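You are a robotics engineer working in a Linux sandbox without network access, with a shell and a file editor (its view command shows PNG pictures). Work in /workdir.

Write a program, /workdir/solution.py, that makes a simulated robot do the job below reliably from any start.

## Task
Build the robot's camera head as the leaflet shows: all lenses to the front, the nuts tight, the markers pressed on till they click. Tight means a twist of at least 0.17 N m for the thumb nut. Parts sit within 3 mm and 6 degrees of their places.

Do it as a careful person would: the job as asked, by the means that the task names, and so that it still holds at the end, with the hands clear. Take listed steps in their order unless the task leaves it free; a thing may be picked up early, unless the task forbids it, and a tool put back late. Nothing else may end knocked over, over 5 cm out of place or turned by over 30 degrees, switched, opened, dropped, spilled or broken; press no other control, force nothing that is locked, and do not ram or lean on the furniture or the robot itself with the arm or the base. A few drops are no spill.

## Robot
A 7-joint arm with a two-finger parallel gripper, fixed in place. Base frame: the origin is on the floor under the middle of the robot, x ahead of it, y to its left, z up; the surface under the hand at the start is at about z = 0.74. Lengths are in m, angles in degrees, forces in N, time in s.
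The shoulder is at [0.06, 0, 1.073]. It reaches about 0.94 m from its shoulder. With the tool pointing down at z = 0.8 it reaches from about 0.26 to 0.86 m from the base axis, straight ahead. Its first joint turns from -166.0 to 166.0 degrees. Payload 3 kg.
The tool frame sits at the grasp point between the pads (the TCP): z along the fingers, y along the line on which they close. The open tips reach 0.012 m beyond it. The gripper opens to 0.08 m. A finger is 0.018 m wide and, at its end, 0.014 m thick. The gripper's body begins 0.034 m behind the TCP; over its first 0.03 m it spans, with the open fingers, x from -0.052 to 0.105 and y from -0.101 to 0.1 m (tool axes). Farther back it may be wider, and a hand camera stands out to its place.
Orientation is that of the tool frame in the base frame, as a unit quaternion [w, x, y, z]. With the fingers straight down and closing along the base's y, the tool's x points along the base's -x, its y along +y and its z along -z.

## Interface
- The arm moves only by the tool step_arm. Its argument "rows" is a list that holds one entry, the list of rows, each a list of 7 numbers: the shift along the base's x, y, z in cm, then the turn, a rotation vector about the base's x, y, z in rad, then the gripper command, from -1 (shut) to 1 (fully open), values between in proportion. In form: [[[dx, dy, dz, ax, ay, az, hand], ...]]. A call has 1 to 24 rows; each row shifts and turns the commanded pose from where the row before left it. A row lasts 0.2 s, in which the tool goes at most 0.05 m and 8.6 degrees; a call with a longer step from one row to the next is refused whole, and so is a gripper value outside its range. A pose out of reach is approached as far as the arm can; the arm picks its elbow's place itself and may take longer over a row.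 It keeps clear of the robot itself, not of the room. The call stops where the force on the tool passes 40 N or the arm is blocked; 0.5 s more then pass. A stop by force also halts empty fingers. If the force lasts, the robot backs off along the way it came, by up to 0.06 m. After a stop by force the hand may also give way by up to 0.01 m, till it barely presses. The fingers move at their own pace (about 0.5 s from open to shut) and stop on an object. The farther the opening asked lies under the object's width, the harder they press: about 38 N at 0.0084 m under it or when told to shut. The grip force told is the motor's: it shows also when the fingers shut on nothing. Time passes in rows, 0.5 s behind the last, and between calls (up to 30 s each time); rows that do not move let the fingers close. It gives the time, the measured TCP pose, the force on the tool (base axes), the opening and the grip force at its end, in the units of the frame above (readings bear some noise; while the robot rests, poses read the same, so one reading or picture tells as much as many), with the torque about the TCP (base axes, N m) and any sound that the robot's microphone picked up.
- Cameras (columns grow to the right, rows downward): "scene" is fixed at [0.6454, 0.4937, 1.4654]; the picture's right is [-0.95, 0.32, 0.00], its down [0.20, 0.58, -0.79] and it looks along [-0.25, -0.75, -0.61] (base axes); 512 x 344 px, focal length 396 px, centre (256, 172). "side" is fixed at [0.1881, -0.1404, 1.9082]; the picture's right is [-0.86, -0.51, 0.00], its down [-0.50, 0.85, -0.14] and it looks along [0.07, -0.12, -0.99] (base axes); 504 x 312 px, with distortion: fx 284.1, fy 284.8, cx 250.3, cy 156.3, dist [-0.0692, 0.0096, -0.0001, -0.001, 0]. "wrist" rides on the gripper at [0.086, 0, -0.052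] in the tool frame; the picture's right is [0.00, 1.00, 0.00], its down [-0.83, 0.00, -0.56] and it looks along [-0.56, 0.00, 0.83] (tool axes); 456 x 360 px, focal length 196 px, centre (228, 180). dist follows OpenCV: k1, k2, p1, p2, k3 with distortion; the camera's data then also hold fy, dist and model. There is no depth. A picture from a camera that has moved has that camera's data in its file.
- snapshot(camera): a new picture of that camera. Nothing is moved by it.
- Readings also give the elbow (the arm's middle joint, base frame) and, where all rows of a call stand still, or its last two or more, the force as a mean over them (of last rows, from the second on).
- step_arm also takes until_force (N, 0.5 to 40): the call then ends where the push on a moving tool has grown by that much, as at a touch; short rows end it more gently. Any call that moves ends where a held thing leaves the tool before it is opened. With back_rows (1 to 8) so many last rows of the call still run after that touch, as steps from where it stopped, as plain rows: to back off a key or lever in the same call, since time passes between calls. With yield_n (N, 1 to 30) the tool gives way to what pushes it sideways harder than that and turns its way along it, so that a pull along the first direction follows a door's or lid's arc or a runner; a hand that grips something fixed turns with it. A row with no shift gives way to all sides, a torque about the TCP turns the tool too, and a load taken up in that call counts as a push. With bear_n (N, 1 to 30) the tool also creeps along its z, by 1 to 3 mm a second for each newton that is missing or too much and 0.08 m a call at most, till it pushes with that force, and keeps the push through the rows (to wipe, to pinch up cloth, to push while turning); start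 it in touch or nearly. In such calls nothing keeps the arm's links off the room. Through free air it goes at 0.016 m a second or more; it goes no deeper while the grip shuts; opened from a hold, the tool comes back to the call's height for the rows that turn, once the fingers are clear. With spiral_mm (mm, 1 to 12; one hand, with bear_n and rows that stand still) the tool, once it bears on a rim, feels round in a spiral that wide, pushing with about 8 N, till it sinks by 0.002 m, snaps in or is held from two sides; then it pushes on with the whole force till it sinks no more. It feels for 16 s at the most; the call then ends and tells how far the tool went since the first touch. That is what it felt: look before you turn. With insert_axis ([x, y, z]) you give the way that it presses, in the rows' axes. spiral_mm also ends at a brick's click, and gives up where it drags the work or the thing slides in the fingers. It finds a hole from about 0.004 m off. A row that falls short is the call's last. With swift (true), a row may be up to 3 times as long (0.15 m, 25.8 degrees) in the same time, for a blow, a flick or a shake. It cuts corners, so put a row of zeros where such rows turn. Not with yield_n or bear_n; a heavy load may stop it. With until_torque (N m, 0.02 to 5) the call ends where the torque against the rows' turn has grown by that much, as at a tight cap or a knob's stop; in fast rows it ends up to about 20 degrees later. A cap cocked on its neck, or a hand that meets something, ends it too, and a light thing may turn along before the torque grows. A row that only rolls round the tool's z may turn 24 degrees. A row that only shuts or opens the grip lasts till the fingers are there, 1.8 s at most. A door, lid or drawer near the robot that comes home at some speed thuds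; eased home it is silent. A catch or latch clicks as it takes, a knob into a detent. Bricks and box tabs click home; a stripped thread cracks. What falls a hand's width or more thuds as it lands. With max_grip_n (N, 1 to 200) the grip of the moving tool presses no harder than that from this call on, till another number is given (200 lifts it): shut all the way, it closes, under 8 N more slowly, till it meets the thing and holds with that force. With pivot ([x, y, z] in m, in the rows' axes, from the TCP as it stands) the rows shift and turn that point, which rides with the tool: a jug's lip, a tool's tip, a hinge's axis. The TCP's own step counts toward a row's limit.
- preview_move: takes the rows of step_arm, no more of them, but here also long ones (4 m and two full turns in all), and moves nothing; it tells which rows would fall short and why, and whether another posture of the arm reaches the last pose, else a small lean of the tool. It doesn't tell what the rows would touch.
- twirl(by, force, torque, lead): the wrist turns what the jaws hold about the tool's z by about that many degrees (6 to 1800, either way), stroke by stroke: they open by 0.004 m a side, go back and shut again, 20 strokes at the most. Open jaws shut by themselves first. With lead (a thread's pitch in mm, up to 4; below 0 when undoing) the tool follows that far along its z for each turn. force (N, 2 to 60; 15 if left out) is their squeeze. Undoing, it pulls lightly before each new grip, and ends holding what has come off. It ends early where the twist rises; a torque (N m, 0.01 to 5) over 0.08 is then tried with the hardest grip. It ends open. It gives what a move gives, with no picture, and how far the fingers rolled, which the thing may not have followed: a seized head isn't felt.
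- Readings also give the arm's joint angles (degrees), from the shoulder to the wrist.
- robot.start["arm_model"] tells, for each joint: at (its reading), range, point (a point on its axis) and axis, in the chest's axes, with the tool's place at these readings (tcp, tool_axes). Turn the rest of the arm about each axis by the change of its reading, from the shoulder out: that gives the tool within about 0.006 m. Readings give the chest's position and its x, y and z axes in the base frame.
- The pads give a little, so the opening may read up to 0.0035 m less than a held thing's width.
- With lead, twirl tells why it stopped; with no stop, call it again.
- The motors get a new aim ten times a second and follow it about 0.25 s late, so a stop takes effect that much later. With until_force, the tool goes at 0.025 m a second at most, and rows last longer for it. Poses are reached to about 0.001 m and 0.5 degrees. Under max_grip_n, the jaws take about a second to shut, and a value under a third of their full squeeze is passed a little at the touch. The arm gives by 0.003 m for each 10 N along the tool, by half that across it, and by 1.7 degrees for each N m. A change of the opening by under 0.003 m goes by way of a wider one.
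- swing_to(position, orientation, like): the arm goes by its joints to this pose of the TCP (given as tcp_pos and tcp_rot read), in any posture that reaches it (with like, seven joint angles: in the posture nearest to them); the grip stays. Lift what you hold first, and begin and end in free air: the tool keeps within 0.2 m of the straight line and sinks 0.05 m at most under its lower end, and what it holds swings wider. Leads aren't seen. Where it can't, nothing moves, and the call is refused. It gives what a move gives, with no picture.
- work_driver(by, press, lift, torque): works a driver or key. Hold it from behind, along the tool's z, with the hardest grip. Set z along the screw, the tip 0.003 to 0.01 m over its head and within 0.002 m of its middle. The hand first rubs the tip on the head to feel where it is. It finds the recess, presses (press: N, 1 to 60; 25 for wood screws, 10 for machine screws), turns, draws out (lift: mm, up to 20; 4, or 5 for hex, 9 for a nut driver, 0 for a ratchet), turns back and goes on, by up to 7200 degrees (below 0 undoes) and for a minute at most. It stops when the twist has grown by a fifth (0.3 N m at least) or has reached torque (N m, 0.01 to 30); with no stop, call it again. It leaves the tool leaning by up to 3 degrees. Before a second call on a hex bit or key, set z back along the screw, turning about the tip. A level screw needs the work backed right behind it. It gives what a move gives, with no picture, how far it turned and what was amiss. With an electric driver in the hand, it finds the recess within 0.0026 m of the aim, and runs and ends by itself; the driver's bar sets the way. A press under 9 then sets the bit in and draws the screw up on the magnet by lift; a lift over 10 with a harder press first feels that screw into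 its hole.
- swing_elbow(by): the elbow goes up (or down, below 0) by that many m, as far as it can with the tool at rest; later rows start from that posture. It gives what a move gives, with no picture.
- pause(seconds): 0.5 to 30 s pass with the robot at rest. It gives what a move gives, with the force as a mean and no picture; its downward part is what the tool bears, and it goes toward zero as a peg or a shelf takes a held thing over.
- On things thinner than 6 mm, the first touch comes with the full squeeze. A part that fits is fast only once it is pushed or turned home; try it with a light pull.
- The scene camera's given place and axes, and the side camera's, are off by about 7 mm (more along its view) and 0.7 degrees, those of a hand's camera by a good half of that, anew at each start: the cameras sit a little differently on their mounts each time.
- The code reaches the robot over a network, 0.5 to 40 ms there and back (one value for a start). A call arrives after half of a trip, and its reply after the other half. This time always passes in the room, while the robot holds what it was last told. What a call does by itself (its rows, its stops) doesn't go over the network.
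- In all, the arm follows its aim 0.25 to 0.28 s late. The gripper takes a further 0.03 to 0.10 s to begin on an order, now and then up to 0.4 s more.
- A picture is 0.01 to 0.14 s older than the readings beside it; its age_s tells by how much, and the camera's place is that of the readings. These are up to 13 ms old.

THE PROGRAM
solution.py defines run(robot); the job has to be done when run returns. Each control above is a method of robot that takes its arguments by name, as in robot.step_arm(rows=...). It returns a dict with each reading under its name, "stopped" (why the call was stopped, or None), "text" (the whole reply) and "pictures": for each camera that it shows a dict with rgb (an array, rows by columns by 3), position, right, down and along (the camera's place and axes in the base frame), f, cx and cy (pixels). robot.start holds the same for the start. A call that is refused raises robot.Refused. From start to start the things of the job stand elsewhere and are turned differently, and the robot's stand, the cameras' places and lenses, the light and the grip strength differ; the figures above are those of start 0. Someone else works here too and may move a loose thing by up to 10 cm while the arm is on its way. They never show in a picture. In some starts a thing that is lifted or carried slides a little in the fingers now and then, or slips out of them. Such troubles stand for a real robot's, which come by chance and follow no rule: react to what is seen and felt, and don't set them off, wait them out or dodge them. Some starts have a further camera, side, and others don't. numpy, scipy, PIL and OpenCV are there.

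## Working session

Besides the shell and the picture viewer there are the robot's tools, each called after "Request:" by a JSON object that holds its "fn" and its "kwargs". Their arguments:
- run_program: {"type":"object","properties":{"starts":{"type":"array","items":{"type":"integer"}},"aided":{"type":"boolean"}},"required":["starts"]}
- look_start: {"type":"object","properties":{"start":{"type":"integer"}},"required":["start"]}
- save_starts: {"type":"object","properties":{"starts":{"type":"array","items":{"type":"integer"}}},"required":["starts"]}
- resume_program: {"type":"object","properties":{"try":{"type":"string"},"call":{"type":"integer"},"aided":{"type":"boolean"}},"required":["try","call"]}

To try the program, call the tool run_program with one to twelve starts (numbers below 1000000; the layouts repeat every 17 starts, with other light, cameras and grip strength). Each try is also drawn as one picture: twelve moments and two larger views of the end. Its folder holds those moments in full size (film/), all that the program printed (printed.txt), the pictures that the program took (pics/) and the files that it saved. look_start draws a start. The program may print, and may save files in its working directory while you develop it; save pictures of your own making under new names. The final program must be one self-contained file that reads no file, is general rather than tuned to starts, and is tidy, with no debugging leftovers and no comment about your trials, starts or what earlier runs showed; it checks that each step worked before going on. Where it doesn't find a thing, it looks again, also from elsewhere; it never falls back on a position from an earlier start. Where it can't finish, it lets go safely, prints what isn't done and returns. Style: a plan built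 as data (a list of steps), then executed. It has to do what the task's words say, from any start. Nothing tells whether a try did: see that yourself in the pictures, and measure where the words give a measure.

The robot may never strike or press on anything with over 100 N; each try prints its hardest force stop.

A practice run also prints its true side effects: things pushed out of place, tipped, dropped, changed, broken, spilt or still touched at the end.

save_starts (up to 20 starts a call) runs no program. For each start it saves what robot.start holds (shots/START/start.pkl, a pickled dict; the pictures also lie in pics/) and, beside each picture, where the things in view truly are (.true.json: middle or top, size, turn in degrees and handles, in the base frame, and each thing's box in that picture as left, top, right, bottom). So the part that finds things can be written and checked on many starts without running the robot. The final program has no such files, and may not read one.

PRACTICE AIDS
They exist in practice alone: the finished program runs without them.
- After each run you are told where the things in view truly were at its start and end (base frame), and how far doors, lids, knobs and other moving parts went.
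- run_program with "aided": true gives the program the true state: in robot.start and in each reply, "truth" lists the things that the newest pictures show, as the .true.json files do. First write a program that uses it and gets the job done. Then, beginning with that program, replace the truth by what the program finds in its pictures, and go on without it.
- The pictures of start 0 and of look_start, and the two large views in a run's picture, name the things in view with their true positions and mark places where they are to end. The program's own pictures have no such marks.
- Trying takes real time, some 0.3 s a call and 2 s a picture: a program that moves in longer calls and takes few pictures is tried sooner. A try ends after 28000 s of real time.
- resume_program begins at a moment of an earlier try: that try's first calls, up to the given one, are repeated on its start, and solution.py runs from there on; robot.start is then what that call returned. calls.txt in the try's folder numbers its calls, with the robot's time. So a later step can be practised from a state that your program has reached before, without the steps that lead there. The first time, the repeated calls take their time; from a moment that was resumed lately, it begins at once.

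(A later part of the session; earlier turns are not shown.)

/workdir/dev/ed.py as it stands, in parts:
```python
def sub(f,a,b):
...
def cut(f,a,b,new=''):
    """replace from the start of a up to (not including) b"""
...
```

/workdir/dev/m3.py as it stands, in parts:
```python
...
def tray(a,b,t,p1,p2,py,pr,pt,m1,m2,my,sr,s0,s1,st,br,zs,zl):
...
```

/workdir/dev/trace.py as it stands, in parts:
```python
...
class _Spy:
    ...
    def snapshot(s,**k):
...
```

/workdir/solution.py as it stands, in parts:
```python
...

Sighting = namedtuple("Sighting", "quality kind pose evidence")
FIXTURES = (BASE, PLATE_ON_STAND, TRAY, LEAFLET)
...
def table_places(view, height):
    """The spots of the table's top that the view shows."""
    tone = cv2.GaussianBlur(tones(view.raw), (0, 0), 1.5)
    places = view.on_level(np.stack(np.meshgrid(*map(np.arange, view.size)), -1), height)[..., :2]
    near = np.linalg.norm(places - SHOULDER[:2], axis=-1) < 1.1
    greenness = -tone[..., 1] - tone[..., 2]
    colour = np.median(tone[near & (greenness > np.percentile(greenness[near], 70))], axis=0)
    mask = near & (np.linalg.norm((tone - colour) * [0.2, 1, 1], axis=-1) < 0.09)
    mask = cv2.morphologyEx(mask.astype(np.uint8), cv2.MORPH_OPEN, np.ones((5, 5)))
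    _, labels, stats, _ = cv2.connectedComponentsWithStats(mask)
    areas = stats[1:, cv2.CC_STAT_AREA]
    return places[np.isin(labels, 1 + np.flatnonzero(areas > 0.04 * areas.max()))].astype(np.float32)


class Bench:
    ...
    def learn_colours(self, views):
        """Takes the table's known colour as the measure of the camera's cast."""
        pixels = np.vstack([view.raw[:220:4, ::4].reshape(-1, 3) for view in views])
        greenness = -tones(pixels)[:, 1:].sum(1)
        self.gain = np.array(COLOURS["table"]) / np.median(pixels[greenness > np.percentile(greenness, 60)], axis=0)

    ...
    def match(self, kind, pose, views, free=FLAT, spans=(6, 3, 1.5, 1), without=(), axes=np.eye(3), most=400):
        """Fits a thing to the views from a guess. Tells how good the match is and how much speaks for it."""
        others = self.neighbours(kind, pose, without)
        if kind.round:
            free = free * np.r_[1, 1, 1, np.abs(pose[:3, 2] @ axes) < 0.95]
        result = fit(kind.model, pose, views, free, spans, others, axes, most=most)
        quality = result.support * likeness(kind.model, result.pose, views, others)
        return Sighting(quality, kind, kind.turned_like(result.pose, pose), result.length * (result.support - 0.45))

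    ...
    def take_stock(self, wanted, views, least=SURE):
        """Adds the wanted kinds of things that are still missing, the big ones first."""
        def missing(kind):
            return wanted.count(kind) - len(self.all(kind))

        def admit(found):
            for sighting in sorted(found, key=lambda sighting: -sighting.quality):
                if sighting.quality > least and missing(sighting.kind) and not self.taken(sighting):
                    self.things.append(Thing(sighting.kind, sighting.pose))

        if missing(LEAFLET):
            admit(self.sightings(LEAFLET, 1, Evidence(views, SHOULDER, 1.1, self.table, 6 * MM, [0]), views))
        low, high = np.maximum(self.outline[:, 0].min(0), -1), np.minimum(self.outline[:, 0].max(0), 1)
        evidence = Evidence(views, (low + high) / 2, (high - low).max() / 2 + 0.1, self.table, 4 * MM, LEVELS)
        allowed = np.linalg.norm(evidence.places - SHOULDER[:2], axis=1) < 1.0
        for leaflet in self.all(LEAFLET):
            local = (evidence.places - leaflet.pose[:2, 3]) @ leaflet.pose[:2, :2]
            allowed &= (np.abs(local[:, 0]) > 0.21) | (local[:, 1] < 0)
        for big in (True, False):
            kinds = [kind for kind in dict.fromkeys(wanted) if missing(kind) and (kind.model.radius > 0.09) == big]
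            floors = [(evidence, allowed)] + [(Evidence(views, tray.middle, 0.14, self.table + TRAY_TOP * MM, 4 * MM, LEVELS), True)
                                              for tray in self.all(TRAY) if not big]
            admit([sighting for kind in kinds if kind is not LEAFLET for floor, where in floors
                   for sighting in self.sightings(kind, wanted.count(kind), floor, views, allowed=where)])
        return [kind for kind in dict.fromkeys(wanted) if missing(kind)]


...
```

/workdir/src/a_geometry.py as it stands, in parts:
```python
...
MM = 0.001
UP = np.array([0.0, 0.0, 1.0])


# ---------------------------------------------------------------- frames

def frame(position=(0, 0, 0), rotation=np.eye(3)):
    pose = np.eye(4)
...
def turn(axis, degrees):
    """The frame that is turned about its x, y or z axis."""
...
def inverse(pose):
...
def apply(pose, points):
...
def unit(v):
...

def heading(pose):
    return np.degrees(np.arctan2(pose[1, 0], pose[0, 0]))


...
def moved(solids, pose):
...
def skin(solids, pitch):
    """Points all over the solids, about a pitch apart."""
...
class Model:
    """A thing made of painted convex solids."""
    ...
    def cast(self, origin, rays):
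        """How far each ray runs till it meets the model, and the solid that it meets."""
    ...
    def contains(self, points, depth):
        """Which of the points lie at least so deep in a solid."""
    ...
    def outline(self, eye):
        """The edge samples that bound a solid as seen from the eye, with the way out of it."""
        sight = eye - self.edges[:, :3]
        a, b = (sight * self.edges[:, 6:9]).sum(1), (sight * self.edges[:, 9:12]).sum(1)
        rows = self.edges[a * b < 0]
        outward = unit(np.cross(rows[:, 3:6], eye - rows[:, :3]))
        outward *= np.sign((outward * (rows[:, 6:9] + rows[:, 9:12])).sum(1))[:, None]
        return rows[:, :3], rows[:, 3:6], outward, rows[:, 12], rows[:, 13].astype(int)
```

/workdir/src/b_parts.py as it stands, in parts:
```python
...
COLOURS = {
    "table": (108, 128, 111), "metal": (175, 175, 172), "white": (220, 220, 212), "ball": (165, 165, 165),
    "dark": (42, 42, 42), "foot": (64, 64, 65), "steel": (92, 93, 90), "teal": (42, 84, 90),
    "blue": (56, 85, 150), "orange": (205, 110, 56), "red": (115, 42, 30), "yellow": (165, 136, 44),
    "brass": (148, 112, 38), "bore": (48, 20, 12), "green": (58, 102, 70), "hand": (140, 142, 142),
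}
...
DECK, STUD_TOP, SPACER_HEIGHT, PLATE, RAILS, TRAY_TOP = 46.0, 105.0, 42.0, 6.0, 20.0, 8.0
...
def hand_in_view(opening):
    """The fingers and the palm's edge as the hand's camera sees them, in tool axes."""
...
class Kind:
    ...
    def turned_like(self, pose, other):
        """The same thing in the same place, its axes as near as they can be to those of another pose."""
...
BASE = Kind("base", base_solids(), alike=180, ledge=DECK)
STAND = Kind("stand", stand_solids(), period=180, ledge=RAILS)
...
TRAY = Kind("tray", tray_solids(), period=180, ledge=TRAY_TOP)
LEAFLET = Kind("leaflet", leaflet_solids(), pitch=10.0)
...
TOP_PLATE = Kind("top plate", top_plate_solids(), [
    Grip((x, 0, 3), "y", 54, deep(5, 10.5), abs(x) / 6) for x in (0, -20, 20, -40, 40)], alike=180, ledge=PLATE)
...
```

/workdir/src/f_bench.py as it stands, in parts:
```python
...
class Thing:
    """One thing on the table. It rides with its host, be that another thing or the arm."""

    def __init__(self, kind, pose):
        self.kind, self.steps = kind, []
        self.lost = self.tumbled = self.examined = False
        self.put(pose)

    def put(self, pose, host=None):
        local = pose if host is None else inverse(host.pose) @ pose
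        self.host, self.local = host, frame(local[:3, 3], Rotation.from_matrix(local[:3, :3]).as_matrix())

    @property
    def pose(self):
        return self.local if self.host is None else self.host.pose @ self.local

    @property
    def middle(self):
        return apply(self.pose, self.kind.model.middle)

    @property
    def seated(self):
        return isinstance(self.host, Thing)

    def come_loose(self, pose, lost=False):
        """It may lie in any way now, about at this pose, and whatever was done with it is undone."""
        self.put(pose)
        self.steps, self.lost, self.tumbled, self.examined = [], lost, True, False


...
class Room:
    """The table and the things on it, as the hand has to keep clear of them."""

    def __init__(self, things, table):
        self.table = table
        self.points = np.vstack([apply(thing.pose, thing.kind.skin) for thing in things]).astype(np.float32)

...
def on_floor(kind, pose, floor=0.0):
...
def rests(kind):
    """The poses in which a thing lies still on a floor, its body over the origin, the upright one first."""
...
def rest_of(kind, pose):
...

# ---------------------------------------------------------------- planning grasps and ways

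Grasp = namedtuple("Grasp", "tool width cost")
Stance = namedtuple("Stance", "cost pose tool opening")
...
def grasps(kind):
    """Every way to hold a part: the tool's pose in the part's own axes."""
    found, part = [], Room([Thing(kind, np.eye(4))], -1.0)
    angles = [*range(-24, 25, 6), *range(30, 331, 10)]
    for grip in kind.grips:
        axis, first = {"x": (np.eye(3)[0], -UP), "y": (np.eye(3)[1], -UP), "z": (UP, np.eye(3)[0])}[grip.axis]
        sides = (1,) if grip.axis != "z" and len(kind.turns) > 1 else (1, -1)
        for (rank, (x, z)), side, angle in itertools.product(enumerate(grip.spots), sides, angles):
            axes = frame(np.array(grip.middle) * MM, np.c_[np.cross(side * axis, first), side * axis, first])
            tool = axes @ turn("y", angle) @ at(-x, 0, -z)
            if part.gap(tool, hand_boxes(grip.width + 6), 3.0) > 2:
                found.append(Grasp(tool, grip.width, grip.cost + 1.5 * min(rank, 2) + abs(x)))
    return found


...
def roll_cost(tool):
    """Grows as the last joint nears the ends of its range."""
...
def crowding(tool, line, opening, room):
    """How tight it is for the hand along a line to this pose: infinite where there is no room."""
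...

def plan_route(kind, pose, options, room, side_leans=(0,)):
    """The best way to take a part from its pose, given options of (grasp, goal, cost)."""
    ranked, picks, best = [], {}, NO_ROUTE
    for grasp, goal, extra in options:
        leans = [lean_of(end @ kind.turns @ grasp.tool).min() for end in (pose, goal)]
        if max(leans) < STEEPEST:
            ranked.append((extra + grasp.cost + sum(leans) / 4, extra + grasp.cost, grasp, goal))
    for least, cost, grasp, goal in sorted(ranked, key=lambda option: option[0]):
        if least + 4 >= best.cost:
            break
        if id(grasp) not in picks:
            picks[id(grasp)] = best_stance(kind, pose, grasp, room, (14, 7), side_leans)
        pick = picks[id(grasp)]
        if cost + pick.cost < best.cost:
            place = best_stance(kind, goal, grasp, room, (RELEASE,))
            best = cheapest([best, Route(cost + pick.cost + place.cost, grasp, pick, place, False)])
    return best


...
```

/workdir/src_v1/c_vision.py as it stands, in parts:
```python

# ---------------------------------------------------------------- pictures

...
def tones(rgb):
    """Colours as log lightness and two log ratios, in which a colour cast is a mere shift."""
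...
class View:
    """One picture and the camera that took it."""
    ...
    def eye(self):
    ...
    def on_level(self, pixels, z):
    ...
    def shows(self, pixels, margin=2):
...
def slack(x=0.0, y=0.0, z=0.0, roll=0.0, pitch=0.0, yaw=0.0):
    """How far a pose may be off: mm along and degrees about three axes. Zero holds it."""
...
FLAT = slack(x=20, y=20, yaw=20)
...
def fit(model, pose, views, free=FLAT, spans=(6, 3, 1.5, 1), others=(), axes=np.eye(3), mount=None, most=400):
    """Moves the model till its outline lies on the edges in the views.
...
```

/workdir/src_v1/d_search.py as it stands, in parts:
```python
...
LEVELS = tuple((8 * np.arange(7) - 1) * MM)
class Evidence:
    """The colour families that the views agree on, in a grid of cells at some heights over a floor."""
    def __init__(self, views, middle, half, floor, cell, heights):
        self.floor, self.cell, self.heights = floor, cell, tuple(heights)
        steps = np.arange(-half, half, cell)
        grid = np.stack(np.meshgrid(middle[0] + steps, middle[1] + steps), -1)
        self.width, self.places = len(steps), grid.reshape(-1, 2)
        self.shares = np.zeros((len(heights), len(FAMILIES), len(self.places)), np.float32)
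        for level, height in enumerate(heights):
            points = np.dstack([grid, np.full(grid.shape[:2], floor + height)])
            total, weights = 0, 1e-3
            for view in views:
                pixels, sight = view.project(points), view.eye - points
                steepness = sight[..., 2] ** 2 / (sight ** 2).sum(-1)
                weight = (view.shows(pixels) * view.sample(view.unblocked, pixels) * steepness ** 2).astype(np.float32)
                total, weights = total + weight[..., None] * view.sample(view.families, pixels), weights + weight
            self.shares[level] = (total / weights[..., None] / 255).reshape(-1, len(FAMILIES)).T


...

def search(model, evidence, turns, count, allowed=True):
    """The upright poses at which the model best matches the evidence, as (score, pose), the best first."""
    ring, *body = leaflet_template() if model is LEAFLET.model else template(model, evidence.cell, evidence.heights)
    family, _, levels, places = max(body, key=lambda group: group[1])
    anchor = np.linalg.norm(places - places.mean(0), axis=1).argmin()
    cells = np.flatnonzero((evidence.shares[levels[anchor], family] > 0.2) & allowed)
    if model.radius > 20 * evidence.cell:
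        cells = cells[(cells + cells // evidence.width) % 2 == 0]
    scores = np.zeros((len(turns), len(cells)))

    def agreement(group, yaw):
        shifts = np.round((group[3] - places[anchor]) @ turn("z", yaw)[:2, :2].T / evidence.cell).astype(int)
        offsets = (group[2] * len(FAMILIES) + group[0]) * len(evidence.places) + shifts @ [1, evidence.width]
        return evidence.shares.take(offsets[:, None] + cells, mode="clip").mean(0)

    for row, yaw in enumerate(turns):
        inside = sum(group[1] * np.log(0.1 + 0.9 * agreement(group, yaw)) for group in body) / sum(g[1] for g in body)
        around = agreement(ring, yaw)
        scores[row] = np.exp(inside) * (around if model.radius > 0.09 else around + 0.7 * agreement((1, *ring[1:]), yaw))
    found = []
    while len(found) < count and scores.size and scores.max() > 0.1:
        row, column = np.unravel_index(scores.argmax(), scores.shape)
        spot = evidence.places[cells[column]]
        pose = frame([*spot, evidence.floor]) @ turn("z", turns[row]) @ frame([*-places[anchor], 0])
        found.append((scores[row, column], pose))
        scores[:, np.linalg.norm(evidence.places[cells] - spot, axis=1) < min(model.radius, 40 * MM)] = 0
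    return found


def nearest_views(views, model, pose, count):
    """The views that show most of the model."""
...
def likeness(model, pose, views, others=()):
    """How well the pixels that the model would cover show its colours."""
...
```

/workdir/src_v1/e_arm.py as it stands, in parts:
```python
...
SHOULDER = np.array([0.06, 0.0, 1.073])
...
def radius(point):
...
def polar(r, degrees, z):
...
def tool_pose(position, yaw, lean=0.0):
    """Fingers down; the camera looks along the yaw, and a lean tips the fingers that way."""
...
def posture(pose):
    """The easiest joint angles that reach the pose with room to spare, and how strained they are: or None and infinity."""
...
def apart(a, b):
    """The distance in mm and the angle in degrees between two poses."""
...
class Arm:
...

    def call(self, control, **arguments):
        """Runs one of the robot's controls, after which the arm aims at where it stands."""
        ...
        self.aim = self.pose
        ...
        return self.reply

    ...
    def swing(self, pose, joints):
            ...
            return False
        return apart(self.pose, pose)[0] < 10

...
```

```bash
cd /workdir && cat > src/g_eyes.py <<'E'


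# ---------------------------------------------------------------- keeping track of the things

Sighting = namedtuple("Sighting", "quality kind pose evidence")
SURE, GOOD, CLEAR_LEAD = 0.3, 0.5, 15.0
ASKEW = slack(20, 20, 3, 6, 6, 20)


@functools.cache
def rest_models(kind):
    return [kind.model] + [Model(moved(kind.model.solids, rest), 1.0) for rest in rests(kind)[1:]]


def table_places(view, height):
    """The spots of the table's top that the view shows."""
    tone = cv2.GaussianBlur(tones(view.raw), (0, 0), 1.5)
    places = view.on_level(np.stack(np.meshgrid(*map(np.arange, view.size)), -1), height)[..., :2]
    near = np.linalg.norm(places - SHOULDER[:2], axis=-1) < 1.1
    greenness = -tone[..., 1] - tone[..., 2]
    colour = np.median(tone[near & (greenness > np.percentile(greenness[near], 70))], axis=0)
    mask = near & (np.linalg.norm((tone - colour) * [0.2, 1, 1], axis=-1) < 0.09)
    mask = cv2.morphologyEx(mask.astype(np.uint8), cv2.MORPH_OPEN, np.ones((5, 5)))
    _, labels, stats, _ = cv2.connectedComponentsWithStats(mask)
    areas = stats[1:, cv2.CC_STAT_AREA]
    return places[np.isin(labels, 1 + np.flatnonzero(areas > 0.04 * areas.max()))].astype(np.float32)


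def within(kind, a, b, millimetres, degrees):
    """Whether two poses of a thing differ by less than so much."""
    middle = frame(kind.body)
    return bool(np.all(np.less(apart(kind.turned_like(a, b) @ middle, b @ middle), (millimetres, degrees))))


class Bench:
    """What the robot knows of the table and the things on it."""

    def __init__(self, arm):
        self.arm, self.things, self.table = arm, [], 0.74
        self.gain, self.correction = np.ones(3), np.eye(4)
        self.outline = np.zeros((0, 2), np.float32)

    def all(self, kind):
        return [thing for thing in self.things if thing.kind is kind]

    def present(self, *without):
        """The things whose places are known."""
        return [thing for thing in self.things if not thing.lost and thing not in without]

    # ---- the table

    def learn_table(self, views):
        hull = cv2.convexHull(np.vstack([self.outline] + [table_places(view, self.table) for view in views]))
        self.outline = cv2.approxPolyDP(hull, 0.01, True)[:, 0]

    def inside_table(self, points):
        """How far the points are from the table's edge, below zero beyond it."""
        sides = ConvexHull(self.outline).equations
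        return -(points[..., :2] @ sides[:, :2].T + sides[:, 2]).max(-1)

    def walls(self):
        """Points up the table's edges, but for the one at the robot: a wall may stand there."""
        corners = cv2.boxPoints(cv2.minAreaRect(self.outline))
        edges = sorted((np.linspace(a, b, 40) for a, b in zip(corners, np.roll(corners, 1, axis=0))),
                       key=lambda edge: radius(edge.mean(0)))
        return np.array([(x, y, self.table + z) for x, y in np.vstack(edges[1:]) for z in np.arange(0, 0.6, 0.05)])

    def room(self, *without):
        standing = [thing for thing in self.present(*without) if thing.host is not self.arm]
        return Room([apply(thing.pose, thing.kind.skin) for thing in standing] + [self.walls()], self.table)

    def tallest(self):
        """The height under which all but the leaflet stays, whether its place is known or not."""
        return max([self.table + STUD_TOP * MM] + [apply(thing.pose, thing.kind.model.corners)[:, 2].max() for thing in self.present()
                                                   if thing.kind is not LEAFLET and thing.host is not self.arm])

    def free_spots(self, thing):
        """A few places in easy reach where there is room for the thing and the hand, the best first."""
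        spots = np.array([polar(r, bearing, self.table) for r in (0.44, 0.51, 0.58, 0.65) for bearing in range(-110, 111, 5)])
        clear = np.minimum(cKDTree(self.room(thing).points[:, :2]).query(spots[:, :2])[0], self.inside_table(spots))
        worth = np.minimum(clear - thing.kind.model.radius, 0.11) - 0.08 * np.linalg.norm(spots - thing.middle, axis=1)
        chosen = []
        for spot in spots[np.argsort(-worth)]:
            if all(np.linalg.norm(spot - other) > 0.1 for other in chosen):
                chosen.append(spot)
        return chosen[:3]

    # ---- the hand's camera

    def look(self):
        picture = self.arm.robot.snapshot(camera="wrist")["pictures"]["wrist"]
        hand = (hand_in_view(round(self.arm.width)), self.arm.pose)
        return View(picture, [hand]).balanced(self.gain, self.correction)

    def learn_colours(self, views):
        """Takes the table's known colour as the measure of the camera's cast."""
        pixels = np.vstack([view.raw[:220:4, ::4].reshape(-1, 3) for view in views])
        greenness = -tones(pixels)[:, 1:].sum(1)
        self.gain = np.array(COLOURS["table"]) / np.median(pixels[greenness > np.percentile(greenness, 60)], axis=0)

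    def balanced(self, views):
        return [view.balanced(self.gain, self.correction) for view in views]

    def calibrate(self, base, near, far, height=None):
        """Learns from views of the base how the camera sits on the hand. Tells whether that worked."""
        def solve(pose, views, spans):
            free = slack(20, 20, 10 * (height is None), yaw=10)
            return fit(BASE.model, pose, self.balanced(views), free, spans, mount=slack(4, 4, 4, 0.6, 0.6, 0.6))

        start = base.pose if height is None else on_floor(BASE, base.pose, height)
        best = max((solve(start @ alike, near, (10, 7, 5, 3, 2, 1.5, 1)) for alike in BASE.lookalikes),
                   key=lambda result: result.support)
        if best.support < 0.65:
            return False
        self.correction = best.correction
        far = [view for view in self.balanced(far) if fit(BASE.model, best.pose, [view], slack(), (2,)).support > 0.4]
        best = solve(best.pose, near + far, (3, 2, 1.5, 1, 1))
        self.correction, self.table = best.correction, best.pose[2, 3]
        base.put(best.pose)
        return True

    # ---- weighing a guess. The thing, where given, is the known one that the guess stands for.

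    def others(self, pose, thing):
        """The kinds and poses of all else. Where the thing bears others, they have moved along with it."""
        whole = thing.root if thing and thing.kind.big else None
        return [(other.kind, pose @ inverse(thing.pose) @ other.pose if other.root is whole else other.pose)
                for other in self.present(thing)]

    def match(self, kind, pose, views, thing=None, free=FLAT, spans=(6, 3, 1.5, 1), axes=np.eye(3), most=400):
        """Fits a thing to the views from a guess. Tells how good the match is and how much speaks for it."""
        middle = apply(pose, kind.model.middle)
        others = [(other.model, place) for other, place in self.others(pose, thing) if any(
            distance_to_line(apply(place, other.model.middle), middle, view.eye) < kind.model.radius + other.model.radius + 0.01
            for view in views)]
        if kind.round:
            free = free * np.r_[1, 1, 1, np.abs(pose[:3, 2] @ axes) < 0.95]
        result = fit(kind.model, pose, views, free, spans, others, axes, most=most)
        quality = result.support * likeness(kind.model, result.pose, views, others)
        return Sighting(quality, kind, kind.turned_like(result.pose, pose), result.length * (result.support - 0.45))

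    def taken(self, kind, pose, thing=None):
        """Whether the place is off the table, or filled by something that is known."""
        points = apply(pose, kind.skin[::max(1, len(kind.skin) // 200)])
        for other, place in self.others(pose, thing):
            local, corners = apply(inverse(place), points), other.model.corners
            filled = ((local > corners.min(0) - MM) & (local < corners.max(0) + MM)).all(1)
            if filled.any() and other.ledge and not (kind.big and thing is None):
                filled = other.model.contains(local, MM)
            if filled.mean() > 0.25:
                return True
        return self.inside_table(points.mean(0)) < 0

    def grounded(self, kind, pose):
        """The pose, raised or lowered till a small part stands on the table or on the big thing that lies there."""
        if kind.big:
            return pose
        over = apply(pose, kind.body) * [1, 1, 0] + 2 * UP
        rays = unit(np.array([(x, y, -250) for x in (-1, 1) for y in (-1, 1)]))
        runs = [thing.kind.model.cast(apply(inverse(thing.pose), over), rays @ thing.pose[:3, :3])[0]
                for thing in self.present() if thing.kind.ledge]
        return on_floor(kind, pose, max([self.table] + [2 - np.sort(run)[2] for run in runs]))

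    def ways(self, thing, views, free):
        """How well each of the ways in which the thing might lie there fits the views, the best first."""
        kind, found = thing.kind, []
        poses = [thing.pose @ alike for alike in kind.lookalikes]
        if thing.tumbled and not kind.big:
            spot = spot_under(kind, thing.pose)
            poses += [self.grounded(kind, spot @ turn("z", yaw) @ rest) for rest in rests(kind) for yaw in range(0, 360, 90)]
        for sighting in sorted((self.match(kind, pose, views, thing, free) for pose in poses), key=lambda way: -way.evidence):
            if not any(within(kind, sighting.pose, better.pose, 8, 25) for better in found):
                found.append(sighting)
        return found

    # ---- searching

    def evidence(self, views, middle, half, floor):
        """The evidence over a level, left blank off the table, behind the leaflet and where a small part is known."""
        evidence = Evidence(views, middle, half, floor, 4 * MM, LEVELS)
        evidence.open = self.inside_table(evidence.places) > 0
        for thing in self.present():
            local = (evidence.places - thing.pose[:2, 3]) @ thing.pose[:2, :2]
            if thing.kind is LEAFLET:
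                evidence.open &= (np.abs(local[:, 0]) > 0.21) | (local[:, 1] < 0)
        return evidence

    def floors(self, views, middle, half, ledges):
        """The evidence over the table round a point, and over such ledges there."""
        near = [thing for thing in self.present() if thing.kind in ledges
                and np.linalg.norm((thing.middle - middle)[:2]) < half + thing.kind.model.radius]
        return [self.evidence(views, middle, half, self.table)] + [
            self.evidence(views, thing.middle, thing.kind.model.radius + 0.02, thing.pose[2, 3] + thing.kind.ledge * MM)
            for thing in near]

    def sightings(self, kind, floors, views, thing=None, tumbled=False):
        """The free places at which the views may show such a thing, the likeliest first."""
        found = []
        for rest, model in list(zip(rests(kind), rest_models(kind)))[:None if tumbled else 1]:
            upright = model is kind.model
            span = kind.period if abs(rest[2, 2]) > 0.5 else 360
            turns = range(0, span, 3 if kind is LEAFLET else 6 if model.radius > 0.05 else 15)
            for evidence in floors:
                spots = [spot for _, spot in search(model, evidence, turns, 24)]
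                spots = [spot for spot in spots if not self.taken(kind, self.grounded(kind, spot @ rest), thing)]
                for spot in spots[:3 if kind.big or not upright else 9]:
                    poses = [self.grounded(kind, spot @ alike @ rest) for alike in (kind.lookalikes if upright else [np.eye(4)])]
                    near = nearest_views(views, kind.model, poses[0], 4)
                    if near:
                        matches = [self.match(kind, pose, near, thing, spans=(5, 3, 1.5), most=120) for pose in poses]
                        found.append(max(matches, key=lambda sighting: sighting.evidence))
        return sorted((sighting for sighting in found if not self.taken(kind, sighting.pose, thing)),
                      key=lambda sighting: -sighting.quality)

    def find(self, thing, views, middle, half):
        """The places round a point at which the views may show this thing, the likeliest first."""
        if thing.kind.big:
            heights = {thing.pose[2, 3]} | ({self.table, self.table + RAILS * MM} if thing.kind is TOP_PLATE else set())
            floors = [self.evidence(views, middle, half + thing.kind.model.radius, height) for height in heights]
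        else:
            floors = self.floors(views, middle, half, (TRAY, STAND, BASE, TOP_PLATE) if thing.tumbled else (TRAY,))
        return self.sightings(thing.kind, floors, views, thing, thing.tumbled)

    def take_stock(self, wanted, views, least=SURE, tumbled=False):
        """Adds the wanted things that are still missing, the big ones first. Returns the kinds that it can't find."""
        def missing():
            return list(Counter(wanted) - Counter(thing.kind for thing in self.things))

        def admit(kinds, floors):
            found = [sighting for kind in kinds for sighting in self.sightings(kind, floors, views, tumbled=tumbled)]
            for quality, kind, pose, _ in sorted(found, key=lambda sighting: -sighting.quality):
                if quality > least and kind in missing() and not self.taken(kind, pose):
                    self.things.append(Thing(kind, pose, tumbled and not kind.big))

        if LEAFLET in missing():
            admit([LEAFLET], [Evidence(views, SHOULDER, 1.1, self.table, 6 * MM, [0])])
        low, high = self.outline.min(0), self.outline.max(0)
        table = self.evidence(views, (low + high) / 2, (high - low).max() / 2 + 0.05, self.table)
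        admit([kind for kind in missing() if kind.big and kind is not LEAFLET], [table])
        trays = [self.evidence(views, tray.middle, 0.13, self.table + TRAY_TOP * MM) for tray in self.all(TRAY)]
        admit([kind for kind in missing() if not kind.big], [table, *trays])
        return missing()

    def follow(self, thing, view):
        """Finds the thing anew in the view. Tells whether it was still about in its place."""
        kind, before = thing.kind, thing.pose
        best = self.match(kind, before, [view], thing, spans=(8, 4, 2, 1.5, 1))
        if best.quality < GOOD:
            best = max([best, *self.find(thing, [view], thing.middle, 0.14)], key=lambda sighting: sighting.quality)
        if best.quality < SURE:
            thing.lost = True
            raise Mishap(f"the {kind.name} is not where it was")
        thing.shift(kind.turned_like(best.pose, before))
        stayed = within(kind, thing.pose, before, 4, 6)
        thing.examined &= stayed
        return stayed

    def notice(self, view, thing):
        """Follows a loose part that has come to lie next to the thing. Tells whether there is one."""
        loose = [other for other in self.things if other.host is None and not other.kind.big and other is not thing
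                 and np.linalg.norm(other.middle - thing.middle) < 0.22]
        floors = self.floors([view], thing.middle, 0.1, ())
        for kind in dict.fromkeys(other.kind for other in loose):
            for quality, _, pose, evidence in self.sightings(kind, floors, [view])[:1]:
                gone = [other for other in loose if other.kind is kind and self.match(kind, other.pose, [view], other).quality < SURE]
                if quality > GOOD and evidence > CLEAR_LEAD and gone:
                    other = min(gone, key=lambda other: apart(other.pose, pose)[0])
                    other.put(pose)
                    other.examined = other.lost = False
                    return True
        return False
E
python - <<'E'
exec(open('/workdir/dev/ed.py').read())
sub('a_geometry.py','''def heading(pose):''','''def distance_to_line(point, a, b):
    """The distance from the point to the stretch between a and b."""
    share = np.clip((point - a) @ (b - a) / ((b - a) @ (b - a)), 0, 1)
    return np.linalg.norm(a + share * (b - a) - point)


def heading(pose):''')
sub('a_geometry.py','''UP = np.array([0.0, 0.0, 1.0])
''','''UP = np.array([0.0, 0.0, 1.0])


class Mishap(Exception):
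    """Something did not go as planned."""
''')
sub('a_geometry.py','''        return rows[:, :3], rows[:, 3:6], outward, rows[:, 12], rows[:, 13].astype(int)

''','''        return rows[:, :3], rows[:, 3:6], outward, rows[:, 12], rows[:, 13].astype(int)
''')
sub('d_search.py','def search(model, evidence, turns, count, allowed=True):','def search(model, evidence, turns, count):')
sub('d_search.py','> 0.2) & allowed)','> 0.2) & evidence.open)')
sub('d_search.py','self.width, self.places = len(steps), grid.reshape(-1, 2)','self.width, self.places, self.open = len(steps), grid.reshape(-1, 2), True')
cut('f_bench.py','    def __init__(self, kind, pose):','    def put(','''    def __init__(self, kind, pose, tumbled=False):
        self.kind, self.steps, self.tumbled = kind, [], tumbled
        self.lost = self.examined = False
        self.put(pose)

''')
sub('f_bench.py','''    def come_loose(''','''    @property
    def root(self):
        return self.host if self.seated else self

    def shift(self, pose):
        """Takes the thing to be at this pose, and moves the whole that it is part of along."""
        self.root.put(pose @ inverse(self.pose) @ self.root.pose)

    def come_loose(''')
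sub('f_bench.py','''    def __init__(self, things, table):
        self.table = table
        self.points = np.vstack([apply(thing.pose, thing.kind.skin) for thing in things]).astype(np.float32)''','''    def __init__(self, skins, table):
        self.points, self.table = np.vstack(skins).astype(np.float32), table''')
sub('f_bench.py','Room([Thing(kind, np.eye(4))], -1.0)','Room([kind.skin], -1.0)')
sub('f_bench.py','''

# ---------------------------------------------------------------- planning grasps''','''

def spot_under(kind, pose):
    """The level frame on which the part, in its nearest rest, comes nearest to this pose."""
    rest = rests(kind)[rest_of(kind, pose)]
    same = max(pose @ kind.turns, key=lambda same: same[2, :3] @ rest[2, :3])
    return frame(apply(pose, kind.body)) @ turn("z", heading(same @ inverse(rest)))


def settled(kind, pose, floor):
    """The pose into which the part sinks when it is let go on a floor."""
    return on_floor(kind, spot_under(kind, pose) @ rests(kind)[rest_of(kind, pose)], floor)


# ---------------------------------------------------------------- planning grasps''')
sub('f_bench.py','''def plan_route(''','''def plumb(point, opening, room):
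    """The best pose of the hand with its fingers straight down and its grasp point here."""
    tools = [tool_pose(point, yaw) for yaw in range(0, 360, 15)]
    return min(tools, key=lambda tool: posture(tool)[1] + roll_cost(tool) + crowding(tool, UP, opening, room))


def plan_route(''')
sub('e_arm.py','''        self.sounds += re.findall(r"\\w+", str(self.reply.get("heard", "")))
''','''        self.sounds += re.findall(r"\\w+", str(self.reply.get("heard", "")))
        if self.empty:
            raise Mishap("the fingers have shut on nothing")
''')
sub('e_arm.py','''    def call(self, control''','''    @property
    def empty(self):
        return self.opening == 0 and self.width < 3

    def call(self, control''')
sub('e_arm.py','''        return apart(self.pose, pose)[0] < 10''','''        return not self.reply["stopped"] and apart(self.pose, pose)[0] < 10''')
E
sed -i 's/"""The evidence over a level, left blank off the table, behind the leaflet and where a small part is known."""/"""The evidence over a level, open to a search but for what is off the table or behind the leaflet."""/' src/g_eyes.py
python - <<'E'
exec(open('/workdir/dev/ed.py').read())
sub('g_eyes.py','''        for thing in self.present():
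            local = (evidence.places - thing.pose[:2, 3]) @ thing.pose[:2, :2]
            if thing.kind is LEAFLET:
                evidence.open &= (np.abs(local[:, 0]) > 0.21) | (local[:, 1] < 0)
''','''        for leaflet in self.all(LEAFLET):
            local = (evidence.places - leaflet.pose[:2, 3]) @ leaflet.pose[:2, :2]
            evidence.open &= (np.abs(local[:, 0]) > 0.21) | (local[:, 1] < 0)
''')
E
grep -h "CALL swing_to" runs/021_start*/log.txt | grep -v "^$" | sed 's/.*| //' | cut -c1-80 | sort | uniq -c | sort -rn | head -5; grep -h "CALL twirl" runs/021_start2/log.txt | head -4 | cut -c1-420
```

```text
      1 heard: thud stopped: the held thing left the tool F [1.9, 0.3, -0.2] T [-0.03, 0
 223  439.4   CALL twirl {'by': 1800, 'force': 15, 'torque': 0.25, 'lead': 1.0} | fingers rolled: 1170.0 strokes: 7 F [0.2, 0.1, 0.7] T [-0.03, -0.02, 0.0] z 855.0 w 35.2
 225  500.8   CALL twirl {'by': 1800, 'force': 15, 'torque': 0.25, 'lead': 1.0} | fingers rolled: 900.0 strokes: 6 F [-0.6, -0.5, -0.5] T [0.0, 0.02, -0.01] z 852.2 w 35.2
 227  525.6   CALL twirl {'by': 1800, 'force': 15, 'torque': 0.25, 'lead': 1.0} | fingers rolled: 124.0 strokes: 3 stopped: the twist at the wrist rose to the torque asked for F [1.0, -0.1, 0.0] T [0.01, -0.04, 0.0] z 852.0 w 34.6
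 246  622.1   CALL twirl {'by': 1800, 'force': 15, 'torque': 0.25, 'lead': 1.0} | fingers rolled: 1210.0 strokes: 7 F [0.0, -0.1, -0.6] T [0.04, 0.01, 0.02] z 855.2 w 35.9
```

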